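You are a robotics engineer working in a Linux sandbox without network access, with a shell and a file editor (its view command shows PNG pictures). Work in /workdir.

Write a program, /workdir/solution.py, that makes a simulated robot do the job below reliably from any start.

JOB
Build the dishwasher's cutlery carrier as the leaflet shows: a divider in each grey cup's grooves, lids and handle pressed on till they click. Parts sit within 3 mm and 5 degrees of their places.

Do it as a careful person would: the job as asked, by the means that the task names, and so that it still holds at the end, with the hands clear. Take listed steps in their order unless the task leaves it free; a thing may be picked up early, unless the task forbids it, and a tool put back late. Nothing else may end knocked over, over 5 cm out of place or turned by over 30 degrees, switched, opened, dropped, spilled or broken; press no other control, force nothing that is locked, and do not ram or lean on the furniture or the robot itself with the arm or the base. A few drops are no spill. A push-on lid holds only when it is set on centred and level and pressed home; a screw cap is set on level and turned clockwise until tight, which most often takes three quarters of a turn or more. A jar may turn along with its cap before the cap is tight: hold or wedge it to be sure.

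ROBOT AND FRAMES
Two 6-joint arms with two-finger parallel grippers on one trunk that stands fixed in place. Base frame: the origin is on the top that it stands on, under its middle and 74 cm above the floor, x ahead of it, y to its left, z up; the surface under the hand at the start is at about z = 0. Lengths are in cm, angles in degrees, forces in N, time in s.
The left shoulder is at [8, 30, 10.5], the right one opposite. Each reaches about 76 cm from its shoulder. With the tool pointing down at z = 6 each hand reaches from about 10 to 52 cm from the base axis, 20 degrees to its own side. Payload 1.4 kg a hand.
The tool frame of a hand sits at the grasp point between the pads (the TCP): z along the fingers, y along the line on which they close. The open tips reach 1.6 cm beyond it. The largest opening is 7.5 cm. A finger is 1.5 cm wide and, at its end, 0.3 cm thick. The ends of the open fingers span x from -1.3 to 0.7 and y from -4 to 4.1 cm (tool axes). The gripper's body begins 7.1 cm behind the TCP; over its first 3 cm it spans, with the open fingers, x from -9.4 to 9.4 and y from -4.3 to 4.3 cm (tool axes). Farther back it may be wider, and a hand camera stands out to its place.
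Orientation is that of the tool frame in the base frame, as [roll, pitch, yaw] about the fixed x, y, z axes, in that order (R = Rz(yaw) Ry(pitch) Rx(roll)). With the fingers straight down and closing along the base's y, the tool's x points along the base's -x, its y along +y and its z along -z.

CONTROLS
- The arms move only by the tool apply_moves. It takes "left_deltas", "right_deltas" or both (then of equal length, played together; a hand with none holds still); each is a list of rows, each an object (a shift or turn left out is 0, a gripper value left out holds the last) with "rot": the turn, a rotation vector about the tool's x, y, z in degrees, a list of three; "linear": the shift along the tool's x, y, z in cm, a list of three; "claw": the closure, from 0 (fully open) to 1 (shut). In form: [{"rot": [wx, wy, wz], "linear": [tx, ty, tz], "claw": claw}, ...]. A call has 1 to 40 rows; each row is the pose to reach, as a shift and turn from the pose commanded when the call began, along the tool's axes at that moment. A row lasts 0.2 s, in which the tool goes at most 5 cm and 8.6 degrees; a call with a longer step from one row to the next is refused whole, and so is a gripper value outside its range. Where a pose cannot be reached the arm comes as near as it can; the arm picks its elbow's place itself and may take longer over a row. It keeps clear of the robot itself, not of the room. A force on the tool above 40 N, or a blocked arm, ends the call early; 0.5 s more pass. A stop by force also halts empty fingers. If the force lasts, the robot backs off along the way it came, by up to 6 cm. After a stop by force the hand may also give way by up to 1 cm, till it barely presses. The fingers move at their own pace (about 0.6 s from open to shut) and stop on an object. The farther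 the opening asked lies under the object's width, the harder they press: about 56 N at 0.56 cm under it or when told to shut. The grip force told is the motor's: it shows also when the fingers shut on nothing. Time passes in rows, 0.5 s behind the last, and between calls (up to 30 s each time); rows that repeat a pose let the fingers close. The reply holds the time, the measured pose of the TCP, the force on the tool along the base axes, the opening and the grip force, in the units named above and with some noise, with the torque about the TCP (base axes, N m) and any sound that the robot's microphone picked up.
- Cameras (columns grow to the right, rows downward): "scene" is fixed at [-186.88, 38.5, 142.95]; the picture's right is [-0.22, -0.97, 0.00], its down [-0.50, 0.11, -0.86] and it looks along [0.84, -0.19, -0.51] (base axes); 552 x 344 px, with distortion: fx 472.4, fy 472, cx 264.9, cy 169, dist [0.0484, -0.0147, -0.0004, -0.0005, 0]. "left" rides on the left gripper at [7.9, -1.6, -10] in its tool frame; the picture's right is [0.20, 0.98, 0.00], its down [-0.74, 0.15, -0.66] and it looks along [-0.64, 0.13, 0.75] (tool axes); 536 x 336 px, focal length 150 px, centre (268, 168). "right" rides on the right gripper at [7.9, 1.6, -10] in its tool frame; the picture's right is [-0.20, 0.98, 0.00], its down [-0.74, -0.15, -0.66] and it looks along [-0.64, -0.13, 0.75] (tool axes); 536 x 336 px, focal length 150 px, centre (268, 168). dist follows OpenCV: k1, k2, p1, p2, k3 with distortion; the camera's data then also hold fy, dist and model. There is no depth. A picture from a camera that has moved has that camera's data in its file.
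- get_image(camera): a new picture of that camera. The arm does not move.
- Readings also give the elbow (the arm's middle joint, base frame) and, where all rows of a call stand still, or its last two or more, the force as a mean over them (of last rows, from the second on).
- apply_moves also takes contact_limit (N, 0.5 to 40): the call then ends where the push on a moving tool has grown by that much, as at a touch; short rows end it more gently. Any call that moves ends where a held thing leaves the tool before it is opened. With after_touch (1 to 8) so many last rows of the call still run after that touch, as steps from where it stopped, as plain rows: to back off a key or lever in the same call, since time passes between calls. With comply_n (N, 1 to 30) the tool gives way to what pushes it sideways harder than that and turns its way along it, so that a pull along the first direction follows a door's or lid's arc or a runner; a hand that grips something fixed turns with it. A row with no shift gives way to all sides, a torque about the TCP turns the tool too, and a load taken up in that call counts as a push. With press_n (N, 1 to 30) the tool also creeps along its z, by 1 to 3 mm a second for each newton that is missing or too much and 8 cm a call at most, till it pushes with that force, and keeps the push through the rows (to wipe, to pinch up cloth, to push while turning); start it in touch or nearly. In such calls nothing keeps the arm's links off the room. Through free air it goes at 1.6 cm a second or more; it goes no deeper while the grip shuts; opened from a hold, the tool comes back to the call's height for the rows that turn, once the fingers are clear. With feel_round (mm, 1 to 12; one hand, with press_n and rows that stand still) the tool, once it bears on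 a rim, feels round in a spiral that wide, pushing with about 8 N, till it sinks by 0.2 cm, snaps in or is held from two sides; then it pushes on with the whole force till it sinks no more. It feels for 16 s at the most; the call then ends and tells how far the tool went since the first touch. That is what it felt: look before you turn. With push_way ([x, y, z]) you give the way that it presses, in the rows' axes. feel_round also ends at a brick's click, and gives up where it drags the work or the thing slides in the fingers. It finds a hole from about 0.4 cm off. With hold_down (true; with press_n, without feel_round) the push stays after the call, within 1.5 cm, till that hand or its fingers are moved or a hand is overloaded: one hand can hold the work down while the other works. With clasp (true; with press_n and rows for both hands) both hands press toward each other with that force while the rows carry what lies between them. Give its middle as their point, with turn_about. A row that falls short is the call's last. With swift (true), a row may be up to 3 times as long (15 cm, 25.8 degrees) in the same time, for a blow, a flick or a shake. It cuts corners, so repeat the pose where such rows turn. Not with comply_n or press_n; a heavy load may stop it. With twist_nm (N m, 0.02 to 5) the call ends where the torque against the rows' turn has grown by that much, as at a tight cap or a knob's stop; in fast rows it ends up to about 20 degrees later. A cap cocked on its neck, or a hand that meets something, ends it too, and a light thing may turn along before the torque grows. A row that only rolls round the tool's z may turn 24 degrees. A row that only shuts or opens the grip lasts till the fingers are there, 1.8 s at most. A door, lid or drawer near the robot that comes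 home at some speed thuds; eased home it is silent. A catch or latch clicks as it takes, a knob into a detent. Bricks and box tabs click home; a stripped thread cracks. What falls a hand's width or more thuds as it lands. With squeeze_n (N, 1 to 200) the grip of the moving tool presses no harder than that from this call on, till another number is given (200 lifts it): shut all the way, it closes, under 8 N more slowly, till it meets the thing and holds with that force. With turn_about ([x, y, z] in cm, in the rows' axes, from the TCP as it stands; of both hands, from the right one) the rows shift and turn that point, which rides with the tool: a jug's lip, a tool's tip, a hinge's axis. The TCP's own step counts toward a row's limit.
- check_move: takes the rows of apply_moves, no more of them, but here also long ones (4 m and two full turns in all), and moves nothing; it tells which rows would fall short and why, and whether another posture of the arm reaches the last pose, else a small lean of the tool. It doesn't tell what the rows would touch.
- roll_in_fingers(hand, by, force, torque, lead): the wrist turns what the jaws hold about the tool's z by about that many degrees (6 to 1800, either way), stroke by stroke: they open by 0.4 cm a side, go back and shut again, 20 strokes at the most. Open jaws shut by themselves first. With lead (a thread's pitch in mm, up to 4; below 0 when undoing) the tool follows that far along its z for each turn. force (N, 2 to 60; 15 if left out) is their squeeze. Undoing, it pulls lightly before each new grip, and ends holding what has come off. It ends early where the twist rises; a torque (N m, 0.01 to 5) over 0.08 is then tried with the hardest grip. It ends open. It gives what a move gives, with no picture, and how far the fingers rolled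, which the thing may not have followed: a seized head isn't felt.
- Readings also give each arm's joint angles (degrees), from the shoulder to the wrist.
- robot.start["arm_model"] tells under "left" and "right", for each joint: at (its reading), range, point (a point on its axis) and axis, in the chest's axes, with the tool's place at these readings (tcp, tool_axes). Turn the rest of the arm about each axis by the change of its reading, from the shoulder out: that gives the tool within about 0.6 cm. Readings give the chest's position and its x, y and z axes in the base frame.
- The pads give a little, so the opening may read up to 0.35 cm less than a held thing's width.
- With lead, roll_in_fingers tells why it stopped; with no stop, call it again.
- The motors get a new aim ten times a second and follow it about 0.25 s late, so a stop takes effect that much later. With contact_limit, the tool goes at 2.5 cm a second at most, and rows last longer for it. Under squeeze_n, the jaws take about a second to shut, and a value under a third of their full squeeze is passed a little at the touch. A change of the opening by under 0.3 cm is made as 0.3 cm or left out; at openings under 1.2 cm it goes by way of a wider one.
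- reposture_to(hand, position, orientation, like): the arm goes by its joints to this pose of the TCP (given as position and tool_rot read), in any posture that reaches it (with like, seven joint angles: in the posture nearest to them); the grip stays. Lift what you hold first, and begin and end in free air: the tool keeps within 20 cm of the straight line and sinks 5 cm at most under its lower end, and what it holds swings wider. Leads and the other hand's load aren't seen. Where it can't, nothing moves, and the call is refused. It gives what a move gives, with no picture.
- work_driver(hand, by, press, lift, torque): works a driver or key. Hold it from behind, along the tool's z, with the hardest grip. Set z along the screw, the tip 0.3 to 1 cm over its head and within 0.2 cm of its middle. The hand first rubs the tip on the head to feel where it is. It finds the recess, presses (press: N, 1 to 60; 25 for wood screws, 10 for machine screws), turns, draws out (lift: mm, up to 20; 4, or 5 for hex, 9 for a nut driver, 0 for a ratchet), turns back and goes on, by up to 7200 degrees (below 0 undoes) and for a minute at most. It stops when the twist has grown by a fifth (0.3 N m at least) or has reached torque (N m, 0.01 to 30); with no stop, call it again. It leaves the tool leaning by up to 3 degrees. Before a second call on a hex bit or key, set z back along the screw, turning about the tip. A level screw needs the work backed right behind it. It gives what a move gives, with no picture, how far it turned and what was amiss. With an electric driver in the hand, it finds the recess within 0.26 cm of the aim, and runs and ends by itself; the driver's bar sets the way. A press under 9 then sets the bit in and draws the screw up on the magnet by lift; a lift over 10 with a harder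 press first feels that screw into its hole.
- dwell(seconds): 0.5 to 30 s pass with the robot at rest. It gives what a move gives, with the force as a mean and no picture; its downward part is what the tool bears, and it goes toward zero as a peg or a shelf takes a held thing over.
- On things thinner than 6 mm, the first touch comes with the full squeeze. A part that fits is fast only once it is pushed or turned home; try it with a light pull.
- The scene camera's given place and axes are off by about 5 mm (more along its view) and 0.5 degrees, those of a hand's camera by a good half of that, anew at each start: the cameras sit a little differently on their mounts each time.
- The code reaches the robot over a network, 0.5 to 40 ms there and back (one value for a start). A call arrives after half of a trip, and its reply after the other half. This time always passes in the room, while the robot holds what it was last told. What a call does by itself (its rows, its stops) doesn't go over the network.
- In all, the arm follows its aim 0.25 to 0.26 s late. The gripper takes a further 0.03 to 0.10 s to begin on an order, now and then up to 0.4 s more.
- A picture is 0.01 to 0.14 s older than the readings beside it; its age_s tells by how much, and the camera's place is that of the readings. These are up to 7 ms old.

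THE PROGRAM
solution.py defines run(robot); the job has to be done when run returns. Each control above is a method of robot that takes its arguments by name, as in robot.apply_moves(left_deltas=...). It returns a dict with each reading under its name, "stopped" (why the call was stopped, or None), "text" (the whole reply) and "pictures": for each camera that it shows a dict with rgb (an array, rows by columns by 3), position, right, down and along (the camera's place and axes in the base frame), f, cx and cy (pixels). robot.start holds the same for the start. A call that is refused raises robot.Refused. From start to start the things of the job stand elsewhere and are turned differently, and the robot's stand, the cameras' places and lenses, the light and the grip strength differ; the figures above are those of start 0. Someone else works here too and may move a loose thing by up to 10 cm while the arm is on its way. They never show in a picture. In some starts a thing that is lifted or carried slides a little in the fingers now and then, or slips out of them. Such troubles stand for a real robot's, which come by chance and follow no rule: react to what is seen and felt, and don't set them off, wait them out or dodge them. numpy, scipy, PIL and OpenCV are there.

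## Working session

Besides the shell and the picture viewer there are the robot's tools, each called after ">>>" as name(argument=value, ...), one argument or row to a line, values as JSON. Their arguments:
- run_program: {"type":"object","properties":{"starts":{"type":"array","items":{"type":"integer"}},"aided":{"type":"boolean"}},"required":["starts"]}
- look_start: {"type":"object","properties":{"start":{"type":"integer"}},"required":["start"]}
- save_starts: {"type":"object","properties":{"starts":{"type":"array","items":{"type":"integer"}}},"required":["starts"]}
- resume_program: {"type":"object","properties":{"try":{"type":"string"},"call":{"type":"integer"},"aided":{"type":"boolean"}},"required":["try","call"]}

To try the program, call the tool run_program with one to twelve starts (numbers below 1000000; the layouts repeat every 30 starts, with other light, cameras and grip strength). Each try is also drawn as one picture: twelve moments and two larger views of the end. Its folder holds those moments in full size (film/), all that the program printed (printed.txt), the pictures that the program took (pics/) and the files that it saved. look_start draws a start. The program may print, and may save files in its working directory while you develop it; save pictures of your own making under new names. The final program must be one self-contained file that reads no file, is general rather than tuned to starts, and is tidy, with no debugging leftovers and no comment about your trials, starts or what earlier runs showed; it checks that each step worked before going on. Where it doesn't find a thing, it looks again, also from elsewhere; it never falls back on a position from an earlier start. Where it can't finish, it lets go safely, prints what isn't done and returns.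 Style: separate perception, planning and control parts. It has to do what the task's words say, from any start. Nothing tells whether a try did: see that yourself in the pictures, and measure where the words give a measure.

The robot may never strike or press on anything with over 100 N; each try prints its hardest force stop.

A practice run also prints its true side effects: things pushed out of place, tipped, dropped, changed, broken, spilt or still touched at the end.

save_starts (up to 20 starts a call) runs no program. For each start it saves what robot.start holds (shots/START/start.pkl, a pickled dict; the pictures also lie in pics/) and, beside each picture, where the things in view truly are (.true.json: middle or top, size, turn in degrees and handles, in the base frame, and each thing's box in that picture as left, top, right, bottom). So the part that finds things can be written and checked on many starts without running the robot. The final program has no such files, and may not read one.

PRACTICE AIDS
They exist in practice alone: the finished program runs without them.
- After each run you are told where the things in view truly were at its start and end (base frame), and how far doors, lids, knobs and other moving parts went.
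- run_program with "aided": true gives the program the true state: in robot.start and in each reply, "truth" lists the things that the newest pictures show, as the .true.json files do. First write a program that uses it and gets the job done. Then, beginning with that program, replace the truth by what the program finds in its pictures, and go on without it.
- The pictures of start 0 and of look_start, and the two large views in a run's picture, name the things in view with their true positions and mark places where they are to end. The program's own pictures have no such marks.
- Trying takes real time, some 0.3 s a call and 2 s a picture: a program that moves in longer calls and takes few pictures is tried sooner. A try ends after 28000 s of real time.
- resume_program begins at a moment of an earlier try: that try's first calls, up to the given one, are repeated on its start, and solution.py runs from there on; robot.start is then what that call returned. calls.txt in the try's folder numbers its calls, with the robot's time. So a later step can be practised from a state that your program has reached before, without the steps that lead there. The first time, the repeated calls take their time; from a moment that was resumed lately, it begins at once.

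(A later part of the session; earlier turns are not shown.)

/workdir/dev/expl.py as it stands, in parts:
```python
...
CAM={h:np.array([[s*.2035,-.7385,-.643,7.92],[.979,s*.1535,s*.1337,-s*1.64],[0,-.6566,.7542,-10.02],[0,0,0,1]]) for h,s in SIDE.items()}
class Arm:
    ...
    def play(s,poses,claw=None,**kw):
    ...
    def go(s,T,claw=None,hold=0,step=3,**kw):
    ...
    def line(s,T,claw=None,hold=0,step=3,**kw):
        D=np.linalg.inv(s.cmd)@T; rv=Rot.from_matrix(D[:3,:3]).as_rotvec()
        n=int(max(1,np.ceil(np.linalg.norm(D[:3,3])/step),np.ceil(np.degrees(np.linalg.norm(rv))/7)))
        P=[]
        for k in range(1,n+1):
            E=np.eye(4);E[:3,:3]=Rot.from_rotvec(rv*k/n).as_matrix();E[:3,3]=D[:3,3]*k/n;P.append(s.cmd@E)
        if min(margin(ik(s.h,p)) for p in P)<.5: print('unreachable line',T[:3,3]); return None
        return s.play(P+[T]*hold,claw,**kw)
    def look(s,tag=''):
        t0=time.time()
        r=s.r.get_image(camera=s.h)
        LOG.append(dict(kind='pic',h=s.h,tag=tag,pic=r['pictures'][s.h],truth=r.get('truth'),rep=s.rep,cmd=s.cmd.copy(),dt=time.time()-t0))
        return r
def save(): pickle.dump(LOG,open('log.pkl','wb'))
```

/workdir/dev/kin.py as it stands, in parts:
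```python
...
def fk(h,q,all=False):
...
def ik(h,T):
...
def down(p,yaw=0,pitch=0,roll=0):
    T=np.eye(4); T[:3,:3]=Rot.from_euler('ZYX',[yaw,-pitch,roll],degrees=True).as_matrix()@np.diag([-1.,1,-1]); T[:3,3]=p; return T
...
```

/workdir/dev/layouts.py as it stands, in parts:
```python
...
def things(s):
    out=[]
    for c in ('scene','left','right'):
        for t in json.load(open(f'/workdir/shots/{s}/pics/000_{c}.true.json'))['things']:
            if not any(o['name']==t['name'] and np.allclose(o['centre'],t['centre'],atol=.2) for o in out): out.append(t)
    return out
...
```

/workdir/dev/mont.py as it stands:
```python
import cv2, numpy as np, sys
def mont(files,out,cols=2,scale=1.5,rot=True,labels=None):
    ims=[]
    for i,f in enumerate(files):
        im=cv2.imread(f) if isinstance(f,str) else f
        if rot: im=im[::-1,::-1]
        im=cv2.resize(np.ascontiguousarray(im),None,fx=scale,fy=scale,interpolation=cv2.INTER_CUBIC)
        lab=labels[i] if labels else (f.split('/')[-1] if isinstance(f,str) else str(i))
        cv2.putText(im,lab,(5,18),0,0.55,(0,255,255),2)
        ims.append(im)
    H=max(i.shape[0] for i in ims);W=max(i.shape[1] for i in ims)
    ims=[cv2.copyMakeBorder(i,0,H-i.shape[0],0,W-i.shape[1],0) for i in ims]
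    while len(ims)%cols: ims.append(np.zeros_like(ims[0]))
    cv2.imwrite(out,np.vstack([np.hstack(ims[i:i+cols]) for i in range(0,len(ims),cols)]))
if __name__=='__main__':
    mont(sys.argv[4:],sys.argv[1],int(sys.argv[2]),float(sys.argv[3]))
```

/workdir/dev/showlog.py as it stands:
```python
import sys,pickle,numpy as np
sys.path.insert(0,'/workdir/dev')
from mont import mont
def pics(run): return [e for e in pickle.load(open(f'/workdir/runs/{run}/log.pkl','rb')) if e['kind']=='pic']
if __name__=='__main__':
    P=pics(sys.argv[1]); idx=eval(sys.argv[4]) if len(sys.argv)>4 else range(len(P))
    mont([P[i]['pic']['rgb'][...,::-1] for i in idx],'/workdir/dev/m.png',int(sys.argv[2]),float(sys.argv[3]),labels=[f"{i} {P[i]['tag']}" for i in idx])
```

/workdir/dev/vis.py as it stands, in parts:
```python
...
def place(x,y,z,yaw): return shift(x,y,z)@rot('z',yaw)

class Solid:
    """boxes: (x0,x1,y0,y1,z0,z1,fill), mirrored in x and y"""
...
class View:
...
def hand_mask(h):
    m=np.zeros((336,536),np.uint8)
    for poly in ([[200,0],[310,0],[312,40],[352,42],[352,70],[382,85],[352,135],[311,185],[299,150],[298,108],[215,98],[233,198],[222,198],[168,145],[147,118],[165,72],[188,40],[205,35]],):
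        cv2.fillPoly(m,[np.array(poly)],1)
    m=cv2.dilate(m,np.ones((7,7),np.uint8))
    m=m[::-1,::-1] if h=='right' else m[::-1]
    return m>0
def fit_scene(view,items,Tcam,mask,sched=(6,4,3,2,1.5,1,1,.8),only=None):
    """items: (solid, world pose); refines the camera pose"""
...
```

View /workdir/dev/m.png

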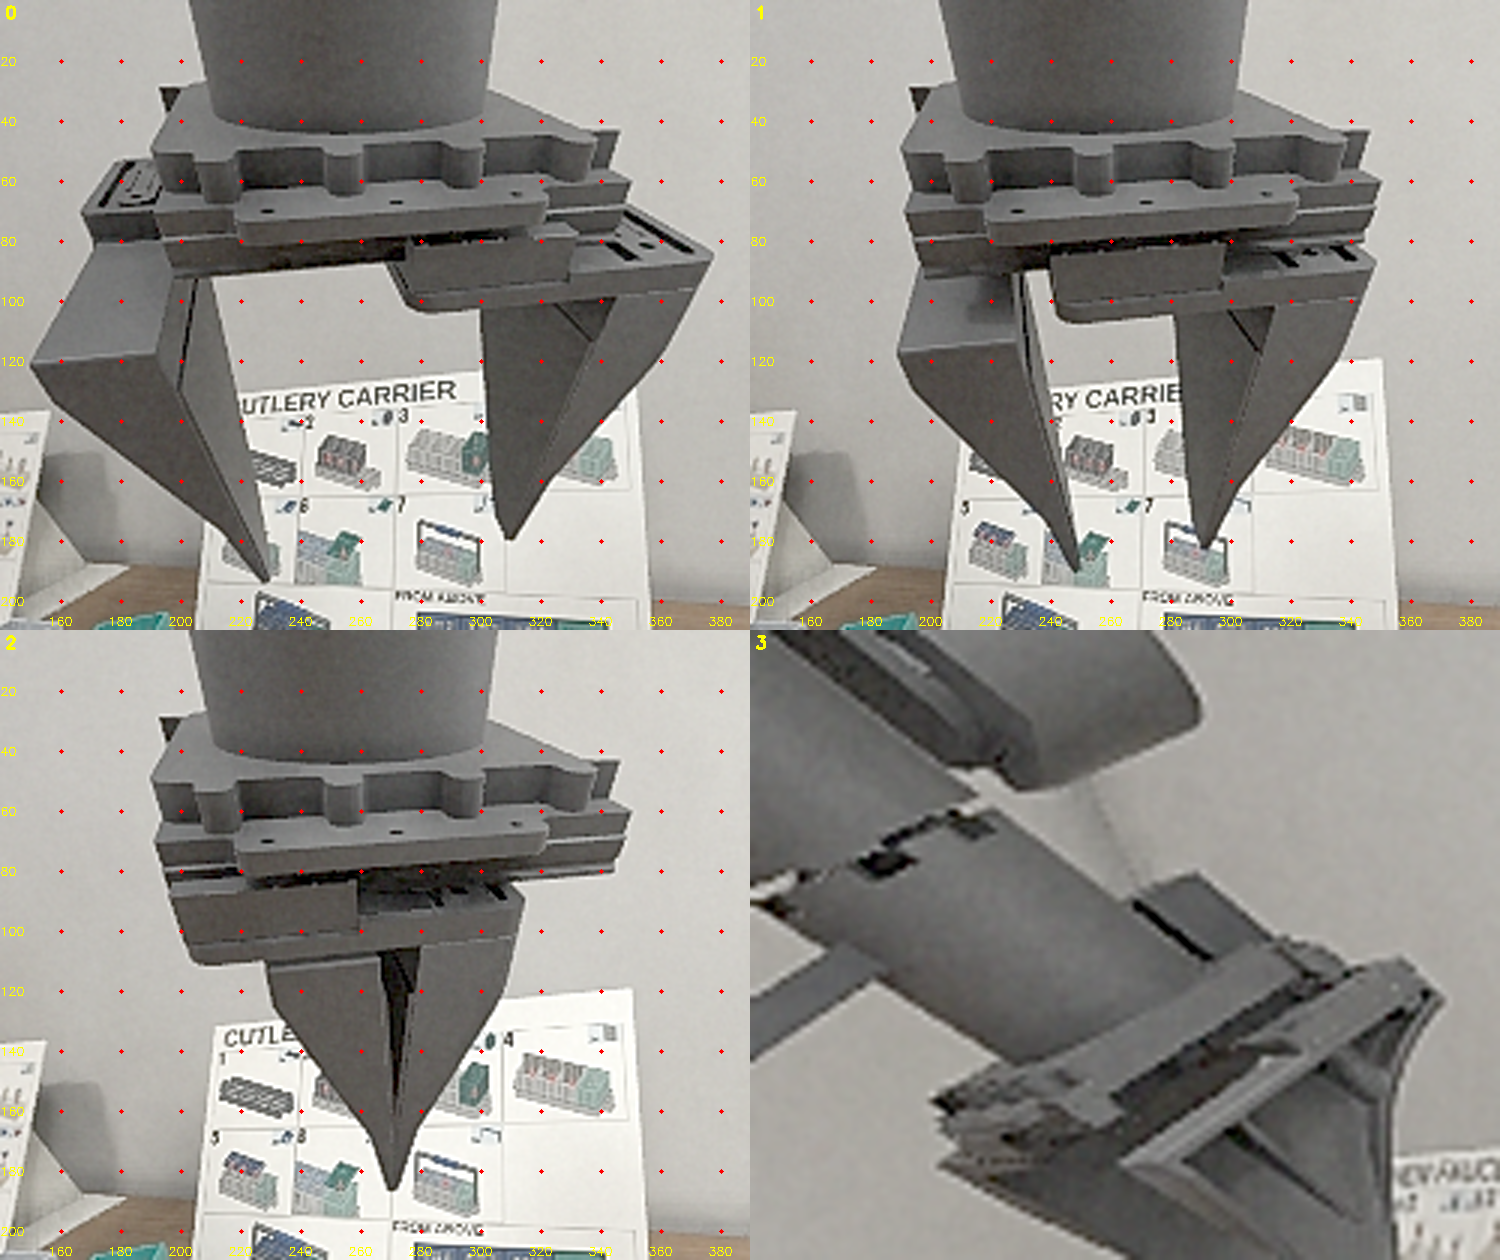

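```bash
cd /workdir/dev; python3 - <<'EOF'
import numpy as np
from expl import CAM
np.set_printoptions(precision=2,suppress=True)
C=CAM['right']
def ray(px,py):
    x=140+px/3; y=py/3   # continuous coords in upright picture
    u=536-x; v=336-y
    return C[:3,:3]@np.array([(u-268)/150.4,(v-168)/150.4,1])
def tri(name,s,a,b,c):
    A=[];B=[]
    for p,o,w in ((a,(0,0),7.5),(b,(750,0),3.81),(c,(0,630),0)):
        if p is None: continue
        d=ray(p[0]-o[0],p[1]-o[1]); d/=np.linalg.norm(d); Pm=np.eye(3)-np.outer(d,d)
        A.append(Pm);B.append(Pm@(C[:3,3]-[0,s*w/2,0]))
    x,res,_,_=np.linalg.lstsq(np.vstack(A),np.concatenate(B),rcond=None); print(name,x,np.sqrt(res))
tri('L tip',1,(267,581),(1078,571),(392,1189))
tri('L outer base',1,(33,366),(898,353),(263,962))
tri('L inner base',1,(157,352),(1014,341),(380,953))
tri('L knee',1,(50,401),(912,390),(272,1003))
tri('R tip',-1,(510,539),(1207,548),(396,1189))
tri('R base top',-1,(712,258),(1376,262),(524,897))
tri('R base',-1,(698,288),(1363,294),(515,932))
tri('R knee',-1,(668,345),(1338,357),(500,1000))
tri('R inner',-1,(616,297),(1277,304),(421,945))
tri('R notch',-1,(594,340),(1258,350),(413,993))
tri('R rack',-1,(405,303),(1060,315),(190,958))
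tri('R back tip',-1,(496,515),(1193,522),None)
def onplane(px,py,y):
    d=ray(px,py); return C[:3,3]+d*(y-C[1,3])/d[1]
print(onplane(482,315,-3.75),onplane(490,440,-3.75),onplane(496,515,-3.75),onplane(510,539,-3.75),onplane(212,277,3.75),onplane(240,430,3.75),onplane(270,575,3.75))
EOF
```

```text
L tip [ 0.4  -0.16  1.43] [0.05]
L outer base [ 0.31  2.2  -5.99] [0.13]
L inner base [ 0.55  0.21 -6.1 ] [0.12]
L knee [ 0.52  2.18 -5.38] [0.06]
R tip [ 0.28 -0.35  1.62] [0.06]
R base top [ 0.37 -2.43 -6.76] [0.1]
R base [ 0.49 -2.33 -6.24] [0.06]
R knee [ 0.59 -2.25 -5.02] [0.07]
R inner [ 0.56 -0.57 -6.24] [0.06]
R notch [ 0.53 -0.46 -5.34] [0.03]
R rack [ 0.14  3.33 -6.25] [0.12]
R back tip [-0.82 -0.27  1.65] [0.04]
[-4.   -3.75 -3.73] [-1.87 -3.75 -0.78] [-0.38 -3.75  1.11] [ 0.71 -3.75  0.96] [-6.28  3.75 -4.51] [-3.47  3.75 -1.14] [-0.93  3.75  3.11]
```

```bash
cd /workdir; cat > solution.py <<'EOF'
import sys; sys.path.insert(0,'/workdir/dev')
from expl import *
def run(robot):
    L,R=Arm(robot,'left'),Arm(robot,'right')
    rng=np.random.default_rng(1)
    def see(A,p,yaw,pitch,roll=0,tag='',claw=None):
        if A.go(down(p,yaw,pitch,roll),hold=1,claw=claw,step=4): A.look(tag)
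    L.line(down([40,30,22],0,30)); R.line(down([40,-27,22],0,30))
    for p,yaw,pitch in (([40,-15,18],20,15),([30,-10,16],0,0),([30,-10,16],70,5),([25,-2,17],90,15),([35,5,18],60,25),([20,0,20],90,30),([28,-12,22],45,20),([25,-18,15],-20,0),([24,-20,15],45,-5),([33,-12,15],100,0),([33,-12,15],-30,5),([22,8,17],90,25),([38,0,17],30,20)):
        see(R,p,yaw,pitch,tag='cal')
    # small steps
    R.go(down([25,-5,16],90,20),hold=1); R.look('step')
    q0=ik('right',R.cmd)
    for k,d in enumerate([.3,.6,.9,1.2,1.5,1.2,.9,.6,.3,0,-.3,-.6,-.9,-.6,-.3,0,.3]):
        R.play([fk('right',q0+d)]); 
        if k in (1,4,6,9,12,15): R.look('step')
    for rep in range(3):
        R.play([fk('right',q0+rng.normal(0,2,6))]*2)
        R.play([fk('right',q0+a) for a in (1.2,1.2,-.9,-.9,.6,.6,-.35,-.35,0)]); R.look('dither')
    # left hand seen from the side
    R.go(down([26,-12,15],45,5))
    L.go(down([36,15,16],0,20)); L.go(down([33,3,15],-5,20))
    see(R,[26,-12,15],45,5,tag='hand'); see(R,[30,-11,14],50,5,tag='hand'); see(R,[34,-11,14],120,0,tag='hand')
    R.go(down([35,-25,22],0,30))
    for p,yaw,pitch in (([40,15,18],-20,15),([30,10,16],0,0),([30,10,16],-70,5),([25,2,17],-90,15),([35,-5,18],-60,25),([20,0,20],-90,30),([28,12,22],-45,20),([25,18,15],20,0),([24,20,15],-45,-5),([33,12,15],-100,0),([33,22,15],30,5),([22,-8,17],-90,25),([38,0,17],-30,20)):
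        see(L,p,yaw,pitch,tag='cal')
    save()
EOF
```

```text
(no output)
```

>>> run_program(
  starts=[20,4,16,14],
  aided=true,
)

```text
start 20: the program ran to its end; ended at 102 s after 98 calls; force stops 0; side effects: none; picture: runs/006_start20/film.png
truly, at the start (base frame, cm): carrier frame middle [16.0, -8.4, 1.8], turned 85.0 degrees; cutlery cup middle [20.9, 13.6, 5.0], turned -103.0 degrees; divider middle [22.0, -29.7, 5.7], turned 3.0 degrees; cutlery cup middle [41.1, 25.1, 5.0], turned -85.0 degrees; divider middle [29.8, -29.2, 5.7], turned 3.0 degrees; cutlery cup middle [19.5, 28.6, 5.0], turned 92.0 degrees; divider middle [37.6, -28.8, 5.7], turned 3.0 degrees; small-parts cup middle [46.3, 11.1, 5.0], turned 175.0 degrees; slotted lid middle [30.7, -17.7, 1.3], turned -153.0 degrees; slotted lid middle [26.9, 2.8, 1.3], turned 4.0 degrees; slotted lid middle [42.6, -13.9, 1.3], turned 77.0 degrees; mesh lid middle [39.8, -1.9, 1.3], turned -101.0 degrees; carrier handle middle [39.9, -43.0, 10.1], turned -4.0 degrees; hot handle middle [38.9, 34.0, 1.3], turned -70.0 degrees; divider stand middle [29.8, -29.2, 1.5], turned 3.0 degrees; bell cover middle [29.9, 35.0, 1.4], turned -90.0 degrees
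truly, at the end (base frame, cm): carrier frame middle [16.0, -8.4, 1.8], turned 85.0 degrees; cutlery cup middle [20.9, 13.6, 5.0], turned -103.0 degrees; divider middle [22.0, -29.7, 5.7], turned 3.0 degrees; cutlery cup middle [41.1, 25.1, 5.0], turned -85.0 degrees; divider middle [29.8, -29.2, 5.7], turned 3.0 degrees; cutlery cup middle [19.5, 28.6, 5.0], turned 92.0 degrees; divider middle [37.6, -28.8, 5.7], turned 3.0 degrees; small-parts cup middle [46.3, 11.1, 5.0], turned 175.0 degrees; slotted lid middle [30.7, -17.7, 1.3], turned -153.0 degrees; slotted lid middle [26.9, 2.8, 1.3], turned 4.0 degrees; slotted lid middle [42.6, -13.9, 1.3], turned 77.0 degrees; mesh lid middle [39.8, -1.9, 1.3], turned -101.0 degrees; carrier handle middle [39.9, -43.0, 10.1], turned -4.0 degrees; divider stand middle [29.8, -29.2, 1.5], turned 3.0 degrees; hot handle middle [38.9, 34.0, 1.3], turned -70.0 degrees; carrier leaflet middle [62.8, -10.0, 13.3], turned -90.0 degrees
d pan, tilt: [0.6, 55.1]']
['head pan, tilt: [0.6, 55.1]']
['head pan, tilt: [0.6, 55.1]']
['head pan, tilt: [0.6, 55.1]']
['head pan, tilt: [0.6, 55.1]']
['head pan, tilt: [0.6, 55.1]']
['head pan, tilt: [0.6, 55.1]']
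['head pan, tilt: [0.6, 55.1]']
['head pan, tilt: [0.6, 55.1]']
['head pan, tilt: [0.6, 55.1]']
['head pan, tilt: [0.6, 55.1]']
['head pan, tilt: [0.6, 55.1]']
['head pan, tilt: [0.6, 55.1]']
['head pan, tilt: [0.6, 55.1]']
['head pan, tilt: [0.6, 55.1]']
['head pan, tilt: [0.6, 55.1]']
['head pan, tilt: [0.6, 55.1]']
['head pan, tilt: [0.6, 55.1]']
['head pan, tilt: [0.6, 55.1]']
['left hand out of reach, approached as far as the arm can: row 5 (row 5: the arm would meet the other arm; short by 1.0 cm and 0.0 degrees)', 'head pan, tilt: [0.6, 55.1]']
['head pan, tilt: [0.6, 55.1]']
['right hand out of reach, approached as far as the arm can: row 1 (row 1: the arm would meet the other arm; short by 1.9 cm and 2.0 degrees)', 'head pan, tilt: [0.6, 55.1]']
['right hand out of reach, approached as far as the arm can: row 1 (row 1: the arm would meet the other arm; short by 0.4 cm and 6.0 degrees)', 'head pan, tilt: [0.6, 55.1]']
['right hand out of reach, approached as far as the arm can: row 8 (row 8: joint 4 at its end (1 is at the shoulder); short by 0.6 cm and 3.0 degrees)', 'head pan, tilt: [0.6, 55.1]']
['head pan, tilt: [0.6, 55.1]']
['head pan, tilt: [0.6, 55.1]']
['head pan, tilt: [0.6, 55.1]']
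['head pan, tilt: [0.6, 55.1]']
['head pan, tilt: [0.6, 55.1]']
['left hand out of reach, approached as far as the arm can: row 3 (row 3: the arm would meet the other arm; short by 2.1 cm and 4.0 degrees)', 'head pan, tilt: [0.6, 55.1]']
['head pan, tilt: [0.6, 55.1]']
['head pan, tilt: [0.6, 55.1]']
['left hand out of reach, approached as far as the arm can: row 8 (row 8: joint 4 at its end (1 is at the shoulder); short by 0.3 cm and 3.0 degrees)', 'head pan, tilt: [0.6, 55.1]']
['left hand out of reach, approached as far as the arm can: row 5 (row 5: joint 4 at its end (1 is at the shoulder); short by 0.9 cm and 3.0 degrees)', 'head pan, tilt: [0.6, 55.1]']
['left hand out of reach, approached as far as the arm can: row 17 (row 17: joint 4 at its end (1 is at the shoulder); short by 0.5 cm and 7.0 degrees)', 'head pan, tilt: [0.6, 55.1]']
['left hand out of reach, approached as far as the arm can: row 18 (row 18: the arm would meet the other arm; short by 2.0 cm and 6.0 degrees)', 'head pan, tilt: [0.6, 55.1]']
['head pan, tilt: [0.6, 55.1]']

start 4: the program ran to its end; ended at 103 s after 98 calls; force stops 0; side effects: none; picture: runs/006_start4/film.png
truly, at the start (base frame, cm): carrier frame middle [17.1, -2.6, 1.8], turned 113.0 degrees; cutlery cup middle [15.6, 19.9, 5.0], turned 24.0 degrees; divider middle [26.0, -23.3, 5.7], turned 14.0 degrees; cutlery cup middle [40.4, 33.5, 5.0], turned -98.0 degrees; divider middle [33.5, -21.4, 5.7], turned 13.0 degrees; cutlery cup middle [27.8, 28.5, 5.0], turned -135.0 degrees; divider middle [41.1, -19.3, 5.7], turned 13.0 degrees; small-parts cup middle [42.7, 22.7, 5.0], turned -177.0 degrees; slotted lid middle [33.3, -10.8, 1.3], turned -74.0 degrees; slotted lid middle [41.3, 4.2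, 1.3], turned -98.0 degrees; slotted lid middle [41.3, -3.6, 1.3], turned -110.0 degrees; mesh lid middle [38.0, 12.3, 1.3], turned -78.0 degrees; carrier handle middle [37.6, -32.2, 10.2], turned 23.0 degrees; divider stand middle [33.6, -21.3, 1.5], turned 13.0 degrees; handle stand middle [37.3, -31.6, 1.7], turned 23.0 degrees; hot handle middle [38.9, 44.0, 1.3], turned -70.0 degrees
truly, at the end (base frame, cm): carrier frame middle [17.1, -2.6, 1.8], turned 113.0 degrees; cutlery cup middle [15.6, 19.9, 5.0], turned 24.0 degrees; divider middle [26.0, -23.3, 5.7], turned 14.0 degrees; cutlery cup middle [40.4, 33.5, 5.0], turned -98.0 degrees; divider middle [33.5, -21.4, 5.7], turned 13.0 degrees; cutlery cup middle [27.8, 28.5, 5.0], turned -135.0 degrees; divider middle [41.1, -19.3, 5.7], turned 13.0 degrees; small-parts cup middle [42.7, 22.7, 5.0], turned -177.0 degrees; slotted lid middle [33.3, -10.8, 1.3], turned -74.0 degrees; slotted lid middle [41.3, 4.2, 1.3], turned -98.0 degrees; slotted lid middle [41.3, -3.6, 1.3], turned -110.0 degrees; mesh lid middle [38.0, 12.3, 1.3], turned -78.0 degrees; carrier handle middle [37.4, -31.5, 10.1], turned 23.0 degrees; carrier leaflet middle [59.3, -2.5, 13.3], turned -93.0 degrees; divider stand middle [33.6, -21.3, 1.5], turned 13.0 degrees; handle stand middle [37.3, -31.6, 1.7], turned 23.0 degrees
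['left hand out of reach, approached as far as the arm can: row 5 (row 5: the arm would meet the other arm; short by 0.9 cm and 0.0 degrees)']
['right hand out of reach, approached as far as the arm can: row 1 (row 1: the arm would meet the other arm; short by 2.1 cm and 2.0 degrees)']
['right hand out of reach, approached as far as the arm can: row 2 (row 2: the arm would meet the other arm; short by 0.6 cm and 9.0 degrees)']
['right hand out of reach, approached as far as the arm can: row 9 (row 9: joint 4 at its end (1 is at the shoulder); short by 1.0 cm and 7.0 degrees)']
['left hand out of reach, approached as far as the arm can: row 3 (row 3: the arm would meet the other arm; short by 0.5 cm and 1.0 degrees)']
['left hand out of reach, approached as far as the arm can: row 9 (row 9: joint 4 at its end (1 is at the shoulder); short by 0.3 cm and 7.0 degrees)']
['left hand out of reach, approached as far as the arm can: row 8 (row 8: joint 4 at its end (1 is at the shoulder); short by 1.7 cm and 7.0 degrees)']

start 16: the program ran to its end; ended at 102 s after 98 calls; force stops 0; side effects: none; picture: runs/006_start16/film.png
truly, at the start (base frame, cm): carrier frame middle [16.3, -8.0, 1.8], turned -82.0 degrees; cutlery cup middle [6.0, 14.5, 5.0], turned 101.0 degrees; divider middle [23.0, -31.1, 5.7], turned 7.0 degrees; cutlery cup middle [46.2, 25.0, 5.0], turned -164.0 degrees; divider middle [30.8, -30.1, 5.7], turned 7.0 degrees; cutlery cup middle [18.2, 23.4, 5.0], turned -35.0 degrees; divider middle [38.5, -29.2, 5.7], turned 7.0 degrees; small-parts cup middle [31.8, 22.0, 5.0], turned 84.0 degrees; slotted lid middle [37.6, -19.8, 1.3], turned -96.0 degrees; slotted lid middle [37.4, -1.7, 1.3], turned -86.0 degrees; slotted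 lid middle [31.7, -10.5, 1.3], turned 101.0 degrees; mesh lid middle [30.6, 10.6, 1.3], turned -64.0 degrees; carrier handle middle [29.4, -39.3, 10.1], turned -1.0 degrees; divider stand middle [30.8, -30.1, 1.5], turned 7.0 degrees; hot handle middle [33.9, 39.0, 1.3], turned -70.0 degrees; handle stand middle [29.4, -39.3, 1.7], turned -1.0 degrees
truly, at the end (base frame, cm): carrier frame middle [16.3, -8.0, 1.8], turned -82.0 degrees; cutlery cup middle [6.0, 14.5, 5.0], turned 101.0 degrees; divider middle [23.0, -31.1, 5.7], turned 7.0 degrees; cutlery cup middle [46.2, 25.0, 5.0], turned -164.0 degrees; divider middle [30.8, -30.1, 5.7], turned 7.0 degrees; cutlery cup middle [18.2, 23.4, 5.0], turned -35.0 degrees; divider middle [38.5, -29.2, 5.7], turned 7.0 degrees; small-parts cup middle [31.8, 22.0, 5.0], turned 84.0 degrees; slotted lid middle [37.6, -19.8, 1.3], turned -96.0 degrees; slotted lid middle [37.4, -1.7, 1.3], turned -86.0 degrees; slotted lid middle [31.7, -10.5, 1.3], turned 101.0 degrees; mesh lid middle [30.6, 10.6, 1.3], turned -64.0 degrees; carrier handle middle [29.4, -39.3, 10.1], turned -1.0 degrees; carrier leaflet middle [57.2, -4.8, 13.3], turned -89.0 degrees; divider stand middle [30.8, -30.1, 1.5], turned 7.0 degrees; handle stand middle [29.4, -39.3, 1.7], turned -1.0 degrees
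['left hand out of reach, approached as far as the arm can: row 5 (row 5: the arm would meet the other arm; short by 0.9 cm and 0.0 degrees)']
['right hand out of reach, approached as far as the arm can: row 1 (row 1: the arm would meet the other arm; short by 2.1 cm and 2.0 degrees)']
['right hand out of reach, approached as far as the arm can: row 2 (row 2: the arm would meet the other arm; short by 0.5 cm and 8.0 degrees)']
['right hand out of reach, approached as far as the arm can: row 8 (row 8: joint 4 at its end (1 is at the shoulder); short by 0.3 cm and 2.0 degrees)']
['left hand out of reach, approached as far as the arm can: row 3 (row 3: the arm would meet the other arm; short by 1.1 cm and 2.0 degrees)']
['left hand out of reach, approached as far as the arm can: row 9 (row 9: joint 4 at its end (1 is at the shoulder); short by 0.3 cm and 7.0 degrees)']
['left hand out of reach, approached as far as the arm can: row 6 (row 6: joint 4 at its end (1 is at the shoulder); short by 0.9 cm and 3.0 degrees)']

start 14: the program ran to its end; ended at 102 s after 98 calls; force stops 0; side effects: none; picture: runs/006_start14/film.png
truly, at the start (base frame, cm): carrier frame middle [22.9, -12.8, 1.8], turned 62.0 degrees; cutlery cup middle [27.7, 15.8, 5.0], turned 173.0 degrees; divider middle [28.5, -34.7, 5.7], turned 2.0 degrees; cutlery cup middle [40.7, 22.4, 5.0], turned -87.0 degrees; divider middle [36.3, -34.4, 5.7], turned 2.0 degrees; cutlery cup middle [15.4, 20.5, 5.0], turned -166.0 degrees; divider middle [44.1, -34.1, 5.7], turned 2.0 degrees; small-parts cup middle [42.4, 12.6, 5.0], turned 110.0 degrees; slotted lid middle [41.6, -24.4, 1.3], turned -82.0 degrees; slotted lid middle [43.2, -6.2, 1.3], turned -86.0 degrees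; slotted lid middle [42.5, -15.6, 1.3], turned -85.0 degrees; mesh lid middle [41.1, 1.6, 1.3], turned -89.0 degrees; carrier handle middle [33.3, -45.1, 10.1], turned 3.0 degrees; bell cover middle [29.9, 35.0, 1.4], turned -90.0 degrees; divider stand middle [36.3, -34.4, 1.5], turned 2.0 degrees; hot handle middle [38.9, 34.0, 1.3], turned -70.0 degrees
truly, at the end (base frame, cm): carrier frame middle [22.9, -12.8, 1.8], turned 62.0 degrees; cutlery cup middle [27.7, 15.8, 5.0], turned 173.0 degrees; divider middle [28.5, -34.7, 5.7], turned 2.0 degrees; cutlery cup middle [40.7, 22.4, 5.0], turned -87.0 degrees; divider middle [36.3, -34.4, 5.7], turned 2.0 degrees; cutlery cup middle [15.5, 20.4, 5.0], turned -165.0 degrees; divider middle [44.1, -34.1, 5.7], turned 2.0 degrees; small-parts cup middle [42.4, 12.6, 5.0], turned 110.0 degrees; slotted lid middle [41.6, -24.4, 1.3], turned -82.0 degrees; slotted lid middle [43.2, -6.2, 1.3], turned -86.0 degrees; slotted lid middle [42.5, -15.6, 1.3], turned -85.0 degrees; mesh lid middle [41.1, 1.6, 1.3], turned -89.0 degrees; carrier handle middle [33.3, -45.1, 10.1], turned 3.0 degrees; carrier leaflet middle [60.0, -1.8, 13.3], turned -89.0 degrees; hot handle middle [38.9, 34.0, 1.3], turned -70.0 degrees; dome nut middle [46.4, 39.0, 1.1], turned -90.0 degrees
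['left hand out of reach, approached as far as the arm can: row 5 (row 5: the arm would meet the other arm; short by 1.0 cm and 0.0 degrees)']
['right hand out of reach, approached as far as the arm can: row 1 (row 1: the arm would meet the other arm; short by 2.1 cm and 2.0 degrees)']
['right hand out of reach, approached as far as the arm can: row 1 (row 1: the arm would meet the other arm; short by 0.3 cm and 5.0 degrees)']
['right hand out of reach, approached as far as the arm can: row 8 (row 8: joint 4 at its end (1 is at the shoulder); short by 0.5 cm and 3.0 degrees)']
['left hand out of reach, approached as far as the arm can: row 3 (row 3: the arm would meet the other arm; short by 1.6 cm and 3.0 degrees)']
['left hand out of reach, approached as far as the arm can: row 9 (row 9: joint 4 at its end (1 is at the shoulder); short by 0.3 cm and 7.0 degrees)']
['left hand out of reach, approached as far as the arm can: row 6 (row 6: joint 4 at its end (1 is at the shoulder); short by 0.9 cm and 3.0 degrees)']
['the left upper arm leant on something, up to 16 N']
['the left upper arm leant on something, up to 13 N']
```

```bash
ls -la --time-style=full-iso /workdir/runs/ /workdir/runs/*/log.pkl
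```

```text
-rw-r--r-- 1 agent agent  7662467 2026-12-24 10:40:29.408356460 +0000 /workdir/runs/004_start0/log.pkl
-rw-r--r-- 1 agent agent 18106292 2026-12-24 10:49:18.933638792 +0000 /workdir/runs/005_start0/log.pkl
-rw-r--r-- 1 agent agent 21439694 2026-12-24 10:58:03.857657978 +0000 /workdir/runs/006_start14/log.pkl
-rw-r--r-- 1 agent agent 21439610 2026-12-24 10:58:00.953657872 +0000 /workdir/runs/006_start16/log.pkl
-rw-r--r-- 1 agent agent 21444066 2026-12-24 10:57:58.021657765 +0000 /workdir/runs/006_start20/log.pkl
-rw-r--r-- 1 agent agent 21439952 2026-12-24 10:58:09.473658183 +0000 /workdir/runs/006_start4/log.pkl

/workdir/runs/:
total 36
drwxr-xr-x 9 agent agent 4096 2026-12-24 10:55:20.625652012 +0000 .
drwxr-xr-x 7 agent agent 4096 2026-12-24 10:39:19.096926631 +0000 ..
drwxr-xr-x 3 agent agent 4096 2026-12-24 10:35:41.752229486 +0000 002_start1
drwxr-xr-x 4 agent agent 4096 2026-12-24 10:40:47.633620105 +0000 004_start0
drwxr-xr-x 4 agent agent 4096 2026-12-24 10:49:28.889639156 +0000 005_start0
drwxr-xr-x 4 agent agent 4096 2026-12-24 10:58:28.265658870 +0000 006_start14
drwxr-xr-x 4 agent agent 4096 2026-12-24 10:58:13.821658342 +0000 006_start16
drwxr-xr-x 4 agent agent 4096 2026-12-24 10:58:10.589658224 +0000 006_start20
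drwxr-xr-x 4 agent agent 4096 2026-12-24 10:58:23.061658680 +0000 006_start4
```

```bash
cd /workdir/dev; python3 - <<'EOF'
import pickle,numpy as np
from kin import *
np.set_printoptions(precision=2,suppress=True,linewidth=200)
for s in (20,4):
    L=pickle.load(open(f'../runs/006_start{s}/log.pkl','rb'))
    i0=[i for i,e in enumerate(L) if e.get('tag')=='step'][0]; i1=[i for i,e in enumerate(L) if e.get('tag')=='dither'][-1]
    q0=ik('right',L[i0]['cmd'])
    for e in L[i0-1:i1]:
        if e['kind']=='move': print(s,(ik('right',e['cmd'])-q0)[0].round(2),np.delete(e['rep']['right_joint angles'],2)-q0,np.array(e['rep']['right_position'])-e['cmd'][:3,3],e['rep']['right_wrist_force'])
    E=np.array([np.delete(e['rep']['right_joint angles'],2)-ik('right',e['cmd']) for e in L[2:i0] if e['kind']=='move']); print(E.mean(0),E.std(0))
EOF
cat > models.py <<'EOF'
from vis import *
def cupb(ribs):
    B=[(0,2.9,0,4.5,0,10,1),(0,2.6,0,4.2,.3,10,0)]
    for z in ((1,3.6),(4.2,8.8)):
        B+=[(max(x-.2,0),x+.2,4.2,4.5,*z,0) for x in (0,1.04,2.08)]+[(2.6,2.9,y-.2,y+.2,*z,0) for y in (.4875,1.4625,2.4375,3.4125)]
    return B
lidb=[(0,2.9,0,4.5,.7,1,1),(0,2.55,0,4.15,0,.7,1),(0,2.4,0,4.0,0,.7,0)]
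knob=[(0,1.5,0,.5,1,2.6,1)]
blue=lidb+[(*x,*y,.7,1,0) for x in ((0,.8),(1.13,2.4)) for y in ((.17,2.08),(2.42,4))]+knob
mesh=lidb+[(x-.2,x+.2,y-.16,y+.16,.7,1,0) for x in (.3625,1.0875,1.8125) for y in np.arange(.5,6)*9/14]+knob
divb=[(0,2.55,0,.13,0,8.9,1)]+[(*x,0,.13,*z,0) for x in ((0,.26),(.76,1.28),(1.78,2.05)) for z in ((.5,4.2),(4.7,8.4))]
frameb=[(0,12.5,0,4.85,0,.35,1)]+[(k*1.045+.21,min(k*1.045+.84,12.1),*y,0,.35,0) for k in range(12) for y in ((.2,2.22),(2.62,4.4))]
frameb+=[(0,12.5,4.62,4.85,0,2.85,1),(0,.1,0,4.85,0,2.85,1),(6.1,6.3,0,4.85,0,2.85,1),(12.3,12.5,0,4.85,0,2.85,1)]
frameb+=[(12.5,14.8,0,1.2,0,.35,1),(12.5,13.0,0,.8,0,2.5,1),(13.0,14.45,0,1.43,0,3.6,1),(13.27,14.2,0,1.18,.35,3.6,0)]
handleb=[(13.45,14.05,0,1.0,0,17.6,1),(0,14.05,0,1.0,16.95,17.6,1),(0,5.5,0,1.15,16.05,17.75,1)]
M={'cutlery cup':Solid(cupb(1)),'small-parts cup':Solid(cupb(0)),'slotted lid':Solid(blue),'mesh lid':Solid(mesh),'divider':Solid(divb),'carrier frame':Solid(frameb),'carrier handle':Solid(handleb)}
M0={'cutlery cup':Solid(cupb(1)[:2]),'small-parts cup':Solid(cupb(1)[:2]),'slotted lid':Solid(lidb[:1]),'mesh lid':Solid(lidb[:1]),'carrier frame':Solid(frameb[:1]+frameb[25:])}
from layouts import things
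def items(s,M):
    return [(M[t['name']],place(*t['centre'][:2],t['foot_top_z'][0],t['yaw'])) for t in things(s) if t['name'] in M]
EOF
cat > cal0.py <<'EOF'
from models import *
from showlog import pics
import sys,pickle,time
from kin import *
np.set_printoptions(precision=2,suppress=True,linewidth=200)
res={}
for s in map(int,sys.argv[1:]):
    P=pics(f'006_start{s}'); I=items(s,M); I0=items(s,M0); I=[i for i in I if i[0] is not M['carrier handle']]
    last={}
    for k,e in enumerate(P):
        h=e['h']; v=View(e['pic']); m=hand_mask(h); best=None
        inits=[v.read]
        if h in last:
            T=v.read.copy(); T[:3,:3]=last[h][0]@T[:3,:3]; T[:3,3]+=last[h][1]; inits=[T]
        else:
            for r in np.random.default_rng(0).normal(0,2,(5,3)):
                T=v.read.copy(); T[:3,:3]=Rot.from_rotvec(r,degrees=True).as_matrix()@T[:3,:3]; inits.append(T)
        for T in inits+[v.read]:
            T,sc=fit_scene(v,I0,T,m,sched=(8,6,5,4,3,2))
            T,sc=fit_scene(v,I,T,m,sched=(2,1.5,1,1,.8,.8))
            if best is None or sc>best[0]: best=(sc,T)
            if sc>.66 and h in last: break
        sc,T=best
        if sc>.55: last[h]=(T[:3,:3]@v.read[:3,:3].T,T[:3,3]-v.read[:3,3])
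        res[s,k]=dict(h=h,tag=e['tag'],T=T,read=v.read,sc=sc,q=np.delete(e['rep'][h+'_joint angles'],2),cmd=e['cmd'])
        if s==20: print(s,k,h,e['tag'],sc.round(2),T[:3,3]-v.read[:3,3],Rot.from_matrix(T[:3,:3]@v.read[:3,:3].T).as_rotvec(degrees=True))
pickle.dump(res,open(f'cal_{sys.argv[1]}.pkl','wb'))
EOF
export OMP_NUM_THREADS=1; time (python3 cal0.py 20 4 & python3 cal0.py 16 14; wait)
```

```text
20 0.0 [-0.38  0.36 -0.2   0.23 -0.17 -0.11] [ 0.14 -0.11 -0.11] [1.6, 0.4, 0.5]
20 0.3 [0.12 0.26 0.5  0.13 0.23 0.29] [ 0.09 -0.02 -0.06] [1.0, 1.1, 0.0]
20 0.6 [0.52 0.36 0.6  0.53 0.43 0.49] [0.03 0.02 0.15] [1.6, 1.1, 0.9]
20 0.9 [0.72 0.56 1.2  0.53 0.53 0.59] [0.03 0.03 0.04] [0.9, -1.0, 0.1]
20 1.2 [0.92 0.86 1.5  0.83 0.73 0.99] [0.02 0.02 0.04] [0.1, -0.5, -0.7]
20 1.5 [1.42 1.26 1.6  1.33 1.13 1.19] [0.   0.06 0.1 ] [-0.7, -0.3, 0.0]
20 1.2 [1.22 1.16 1.5  1.23 1.13 1.19] [-0.09 -0.08 -0.15] [0.5, 0.9, 0.5]
20 0.9 [1.02 1.16 1.4  1.13 0.93 1.09] [-0.21 -0.16 -0.35] [-0.9, -0.3, -0.6]
20 0.6 [0.82 0.66 1.   0.63 0.93 1.09] [-0.17 -0.13 -0.22] [0.2, -0.4, 0.0]
20 0.3 [0.32 0.56 0.7  0.43 0.33 0.39] [-0.13 -0.13 -0.29] [-0.8, -1.1, -1.6]
20 0.0 [0.12 0.26 0.6  0.03 0.23 0.29] [-0.15 -0.14 -0.39] [0.1, -0.3, -0.1]
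20 -0.3 [-0.18  0.06 -0.1  -0.17 -0.27 -0.31] [-0.09 -0.04 -0.27] [0.8, 1.2, 0.7]
20 -0.6 [-0.28 -0.44 -0.1  -0.77 -0.27 -0.21] [-0.12 -0.01 -0.32] [-0.9, -0.1, 0.0]
20 -0.9 [-0.58 -0.64 -0.6  -0.77 -0.87 -0.81] [-0.25  0.   -0.33] [-0.6, -0.8, -1.3]
20 -0.6 [-0.58 -0.64 -0.6  -0.67 -0.87 -0.81] [-0.05  0.08  0.02] [0.4, 0.8, -0.3]
20 -0.3 [-0.38 -0.54 -0.5  -0.37 -0.57 -0.31] [0.06 0.13 0.24] [0.2, 0.3, 0.8]
20 0.0 [ 0.02 -0.24  0.1  -0.27 -0.27 -0.31] [-0.02  0.09  0.15] [0.1, -0.7, -0.1]
20 0.3 [ 0.32  0.16  0.1  -0.07  0.23  0.19] [0.11 0.18 0.19] [-1.0, 0.3, 0.5]
20 0.69 [ 0.52  1.76  0.3  -2.17  1.23  0.59] [-0.05  0.03  0.14] [-0.8, 0.1, 0.0]
20 0.0 [-0.28  0.16  0.1  -0.07 -0.17 -0.21] [ 0.12 -0.09 -0.15] [-1.4, -1.3, -1.5]
20 -1.07 [-0.78  1.06  0.6   0.53  0.03  0.99] [-0.05  0.12  0.1 ] [-0.3, -0.9, 0.1]
20 0.0 [-0.08  0.16 -0.1  -0.17 -0.07 -0.11] [ 0.09  0.1  -0.02] [1.2, 0.9, 0.4]
20 -1.47 [-1.18 -0.04 -0.9   1.03  0.03 -0.41] [-0.08  0.16 -0.16] [0.1, -0.7, -1.3]
20 0.0 [ 0.22 -0.14  0.2  -0.47 -0.07 -0.11] [-0.05  0.17  0.01] [0.0, 1.7, 0.7]
[-0.07  0.13  0.01  0.02 -0.01 -0.01] [0.19 0.34 0.3  0.27 0.21 0.21]
4 0.0 [-0.08  0.26  0.2  -0.07  0.13  0.19] [ 0.03 -0.06 -0.17] [0.9, 0.5, 0.6]
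4 0.3 [ 0.32  0.26  0.4  -0.07  0.23  0.19] [0.1  0.11 0.02] [0.8, -0.7, 1.1]
4 0.6 [0.72 0.46 0.8  0.13 0.63 0.39] [0.09 0.12 0.04] [-0.4, -1.8, -2.0]
4 0.9 [0.72 0.66 0.9  0.33 0.63 0.69] [0.15 0.17 0.14] [0.4, -0.6, 0.5]
4 1.2 [1.02 1.06 1.2  0.73 1.03 0.99] [0.15 0.12 0.1 ] [0.9, 0.5, -0.4]
4 1.5 [1.22 1.36 1.5  1.13 1.03 1.09] [0.16 0.11 0.09] [1.0, 0.4, -0.3]
4 1.2 [1.02 1.36 1.5  1.13 1.03 0.99] [ 0.02 -0.07 -0.19] [0.4, -0.2, 0.2]
4 0.9 [0.92 0.96 1.3  0.73 1.03 0.99] [-0.03 -0.06 -0.23] [0.9, 1.1, 0.2]
4 0.6 [1.02 0.56 1.   0.43 1.03 0.99] [-0.13 -0.04 -0.15] [-1.8, -1.6, -0.5]
4 0.3 [0.82 0.56 0.3  0.43 0.63 0.69] [-0.18  0.09 -0.13] [1.1, 1.3, 0.3]
4 0.0 [ 0.22  0.26  0.2  -0.07  0.13  0.29] [-0.12  0.02 -0.22] [0.0, -0.3, -0.4]
4 -0.3 [-0.08 -0.04  0.1  -0.27  0.13 -0.31] [-0.12 -0.09 -0.31] [0.3, -0.9, -0.5]
4 -0.6 [-0.58 -0.24 -0.6  -0.47 -0.47 -0.51] [ 0.   -0.05 -0.2 ] [-1.1, 0.7, -0.5]
4 -0.9 [-0.68 -0.54 -0.6  -1.07 -0.47 -0.51] [-0.03 -0.02 -0.33] [-0.4, -0.6, -0.5]
4 -0.6 [-0.38 -0.54 -0.6  -0.97 -0.37 -0.41] [ 0.02  0.15 -0.03] [0.1, 0.6, 0.8]
4 -0.3 [-0.38 -0.54 -0.2  -0.77 -0.37 -0.41] [0.11 0.12 0.12] [0.2, 0.9, -0.4]
4 0.0 [-0.28 -0.24  0.1  -0.27 -0.37 -0.31] [0.07 0.04 0.14] [0.5, 0.4, 0.1]
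4 0.3 [0.12 0.06 0.4  0.23 0.23 0.09] [ 0.09 -0.07  0.08] [2.0, 0.4, 1.3]
4 0.69 [ 0.32  1.46  0.6  -2.07  1.33  0.49] [-0.05 -0.24  0.1 ] [-0.4, -1.2, -0.1]
4 0.0 [ 0.02 -0.24  0.2  -0.17 -0.27 -0.11] [-0.06  0.05  0.03] [0.8, 0.6, 1.4]
4 -1.07 [-0.68  0.76  0.9   0.33  0.03  1.09] [-0.15  0.16  0.14] [-0.7, -0.4, -1.2]
4 0.0 [-0.08  0.26 -0.   -0.17 -0.07 -0.01] [ 0.1   0.08 -0.07] [0.6, -0.3, 0.1]
4 -1.47 [-1.18 -0.14 -0.6   0.93  0.23 -0.41] [-0.1   0.09 -0.22] [1.6, 0.9, 0.2]
4 0.0 [-0.08 -0.04 -0.3   0.03 -0.27 -0.01] [0.01 0.08 0.16] [-0.7, 0.4, -0.4]
[-0.03 -0.09  0.26 -0.16 -0.01  0.07] [0.19 0.35 0.5  0.44 0.21 0.32]
20 0 right cal 0.56 [-0.54 -0.12 -0.42] [ 1.11 -2.48  1.87]
20 1 right cal 0.61 [-0.5   0.15 -0.17] [ 1.17 -1.62  1.75]
20 2 right cal 0.57 [-0.33  0.56 -0.28] [ 0.99 -1.25  1.56]
20 3 right cal 0.62 [-0.37  0.7  -0.24] [ 0.89 -1.3   1.76]
20 4 right cal 0.6 [-0.38  0.46 -0.18] [ 0.53 -1.66  2.1 ]
20 5 right cal 0.61 [-0.41  0.72 -0.1 ] [ 0.82 -1.79  1.86]
20 6 right cal 0.6 [-0.58  0.39 -0.21] [ 0.85 -2.09  2.1 ]
20 7 right cal 0.68 [-0.57  0.07 -0.08] [ 1.1  -1.93  1.83]
20 8 right cal 0.59 [-0.4   0.3  -0.39] [ 1.69 -1.82  1.35]
20 9 right cal 0.59 [-0.52  0.53 -0.23] [ 1.35 -1.15  1.57]
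20 10 right cal 0.67 [-0.61  0.1   0.04] [ 0.87 -1.44  1.88]
20 11 right cal 0.63 [-0.43  0.65 -0.42] [ 0.99 -1.54  1.65]
20 12 right cal 0.61 [-0.32  0.16 -0.19] [ 0.73 -1.26  2.26]
20 13 right step 0.59 [-0.36  0.6  -0.14] [ 1.06 -1.63  1.73]
20 14 right step 0.59 [-0.37  0.58 -0.23] [ 1.2  -1.6   1.68]
20 15 right step 0.59 [-0.36  0.58 -0.22] [ 1.27 -1.41  1.74]
20 16 right step 0.59 [-0.41  0.64 -0.23] [ 1.19 -1.47  1.94]
20 17 right step 0.6 [-0.43  0.64 -0.2 ] [ 1.08 -1.59  1.95]
20 18 right step 0.6 [-0.33  0.6  -0.08] [ 0.98 -1.59  1.87]
20 19 right step 0.59 [-0.31  0.58 -0.1 ] [ 1.16 -1.53  1.78]
20 20 right dither 0.59 [-0.39  0.64 -0.15] [ 1.13 -1.67  1.85]
20 21 right dither 0.59 [-0.41  0.69 -0.15] [ 1.09 -1.58  2.  ]
20 22 right dither 0.6 [-0.34  0.62 -0.15] [ 1.08 -1.55  1.77]
20 23 right hand 0.6 [-0.43  0.37 -0.3 ] [ 1.28 -1.39  1.91]
20 24 right hand 0.61 [-0.46  0.36 -0.3 ] [ 1.27 -1.4   1.89]
20 25 right hand 0.61 [-0.45  0.36 -0.3 ] [ 1.27 -1.4   1.89]
20 26 left cal 0.79 [-0.71 -0.31  0.17] [-0.49  0.59  1.99]
20 27 left cal 0.79 [-0.25 -0.41  0.12] [0.06 0.37 2.24]
20 28 left cal 0.73 [-0.83  0.25  0.07] [0.22 0.45 2.32]
20 29 left cal 0.77 [-0.71  0.61 -0.09] [0.6  0.69 2.04]
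20 30 left cal 0.75 [-0.88  0.22 -0.2 ] [0.18 1.18 1.4 ]
20 31 left cal 0.75 [-0.95  0.4  -0.22] [0.49 0.75 1.81]
20 32 left cal 0.75 [-0.83 -0.19  0.03] [-0.51  0.76  1.62]
20 33 left cal 0.77 [-0.   -0.55  0.09] [-0.1  -0.28  1.75]
20 34 left cal 0.77 [-0.4  -0.45  0.11] [-0.08 -0.11  2.38]
20 35 left cal 0.73 [-0.78 -0.16  0.06] [-0.29 -0.13  2.21]
20 36 left cal 0.78 [ 0.35 -0.42  0.18] [-0.56 -0.21  2.03]
20 37 left cal 0.56 [ 0.23 -0.59  0.59] [2.39 2.54 0.94]
20 38 left cal 0.74 [-0.32 -0.72 -0.06] [-0.25  0.45  2.  ]
real	1m12.697s
user	2m8.511s
sys	0m2.185s
```

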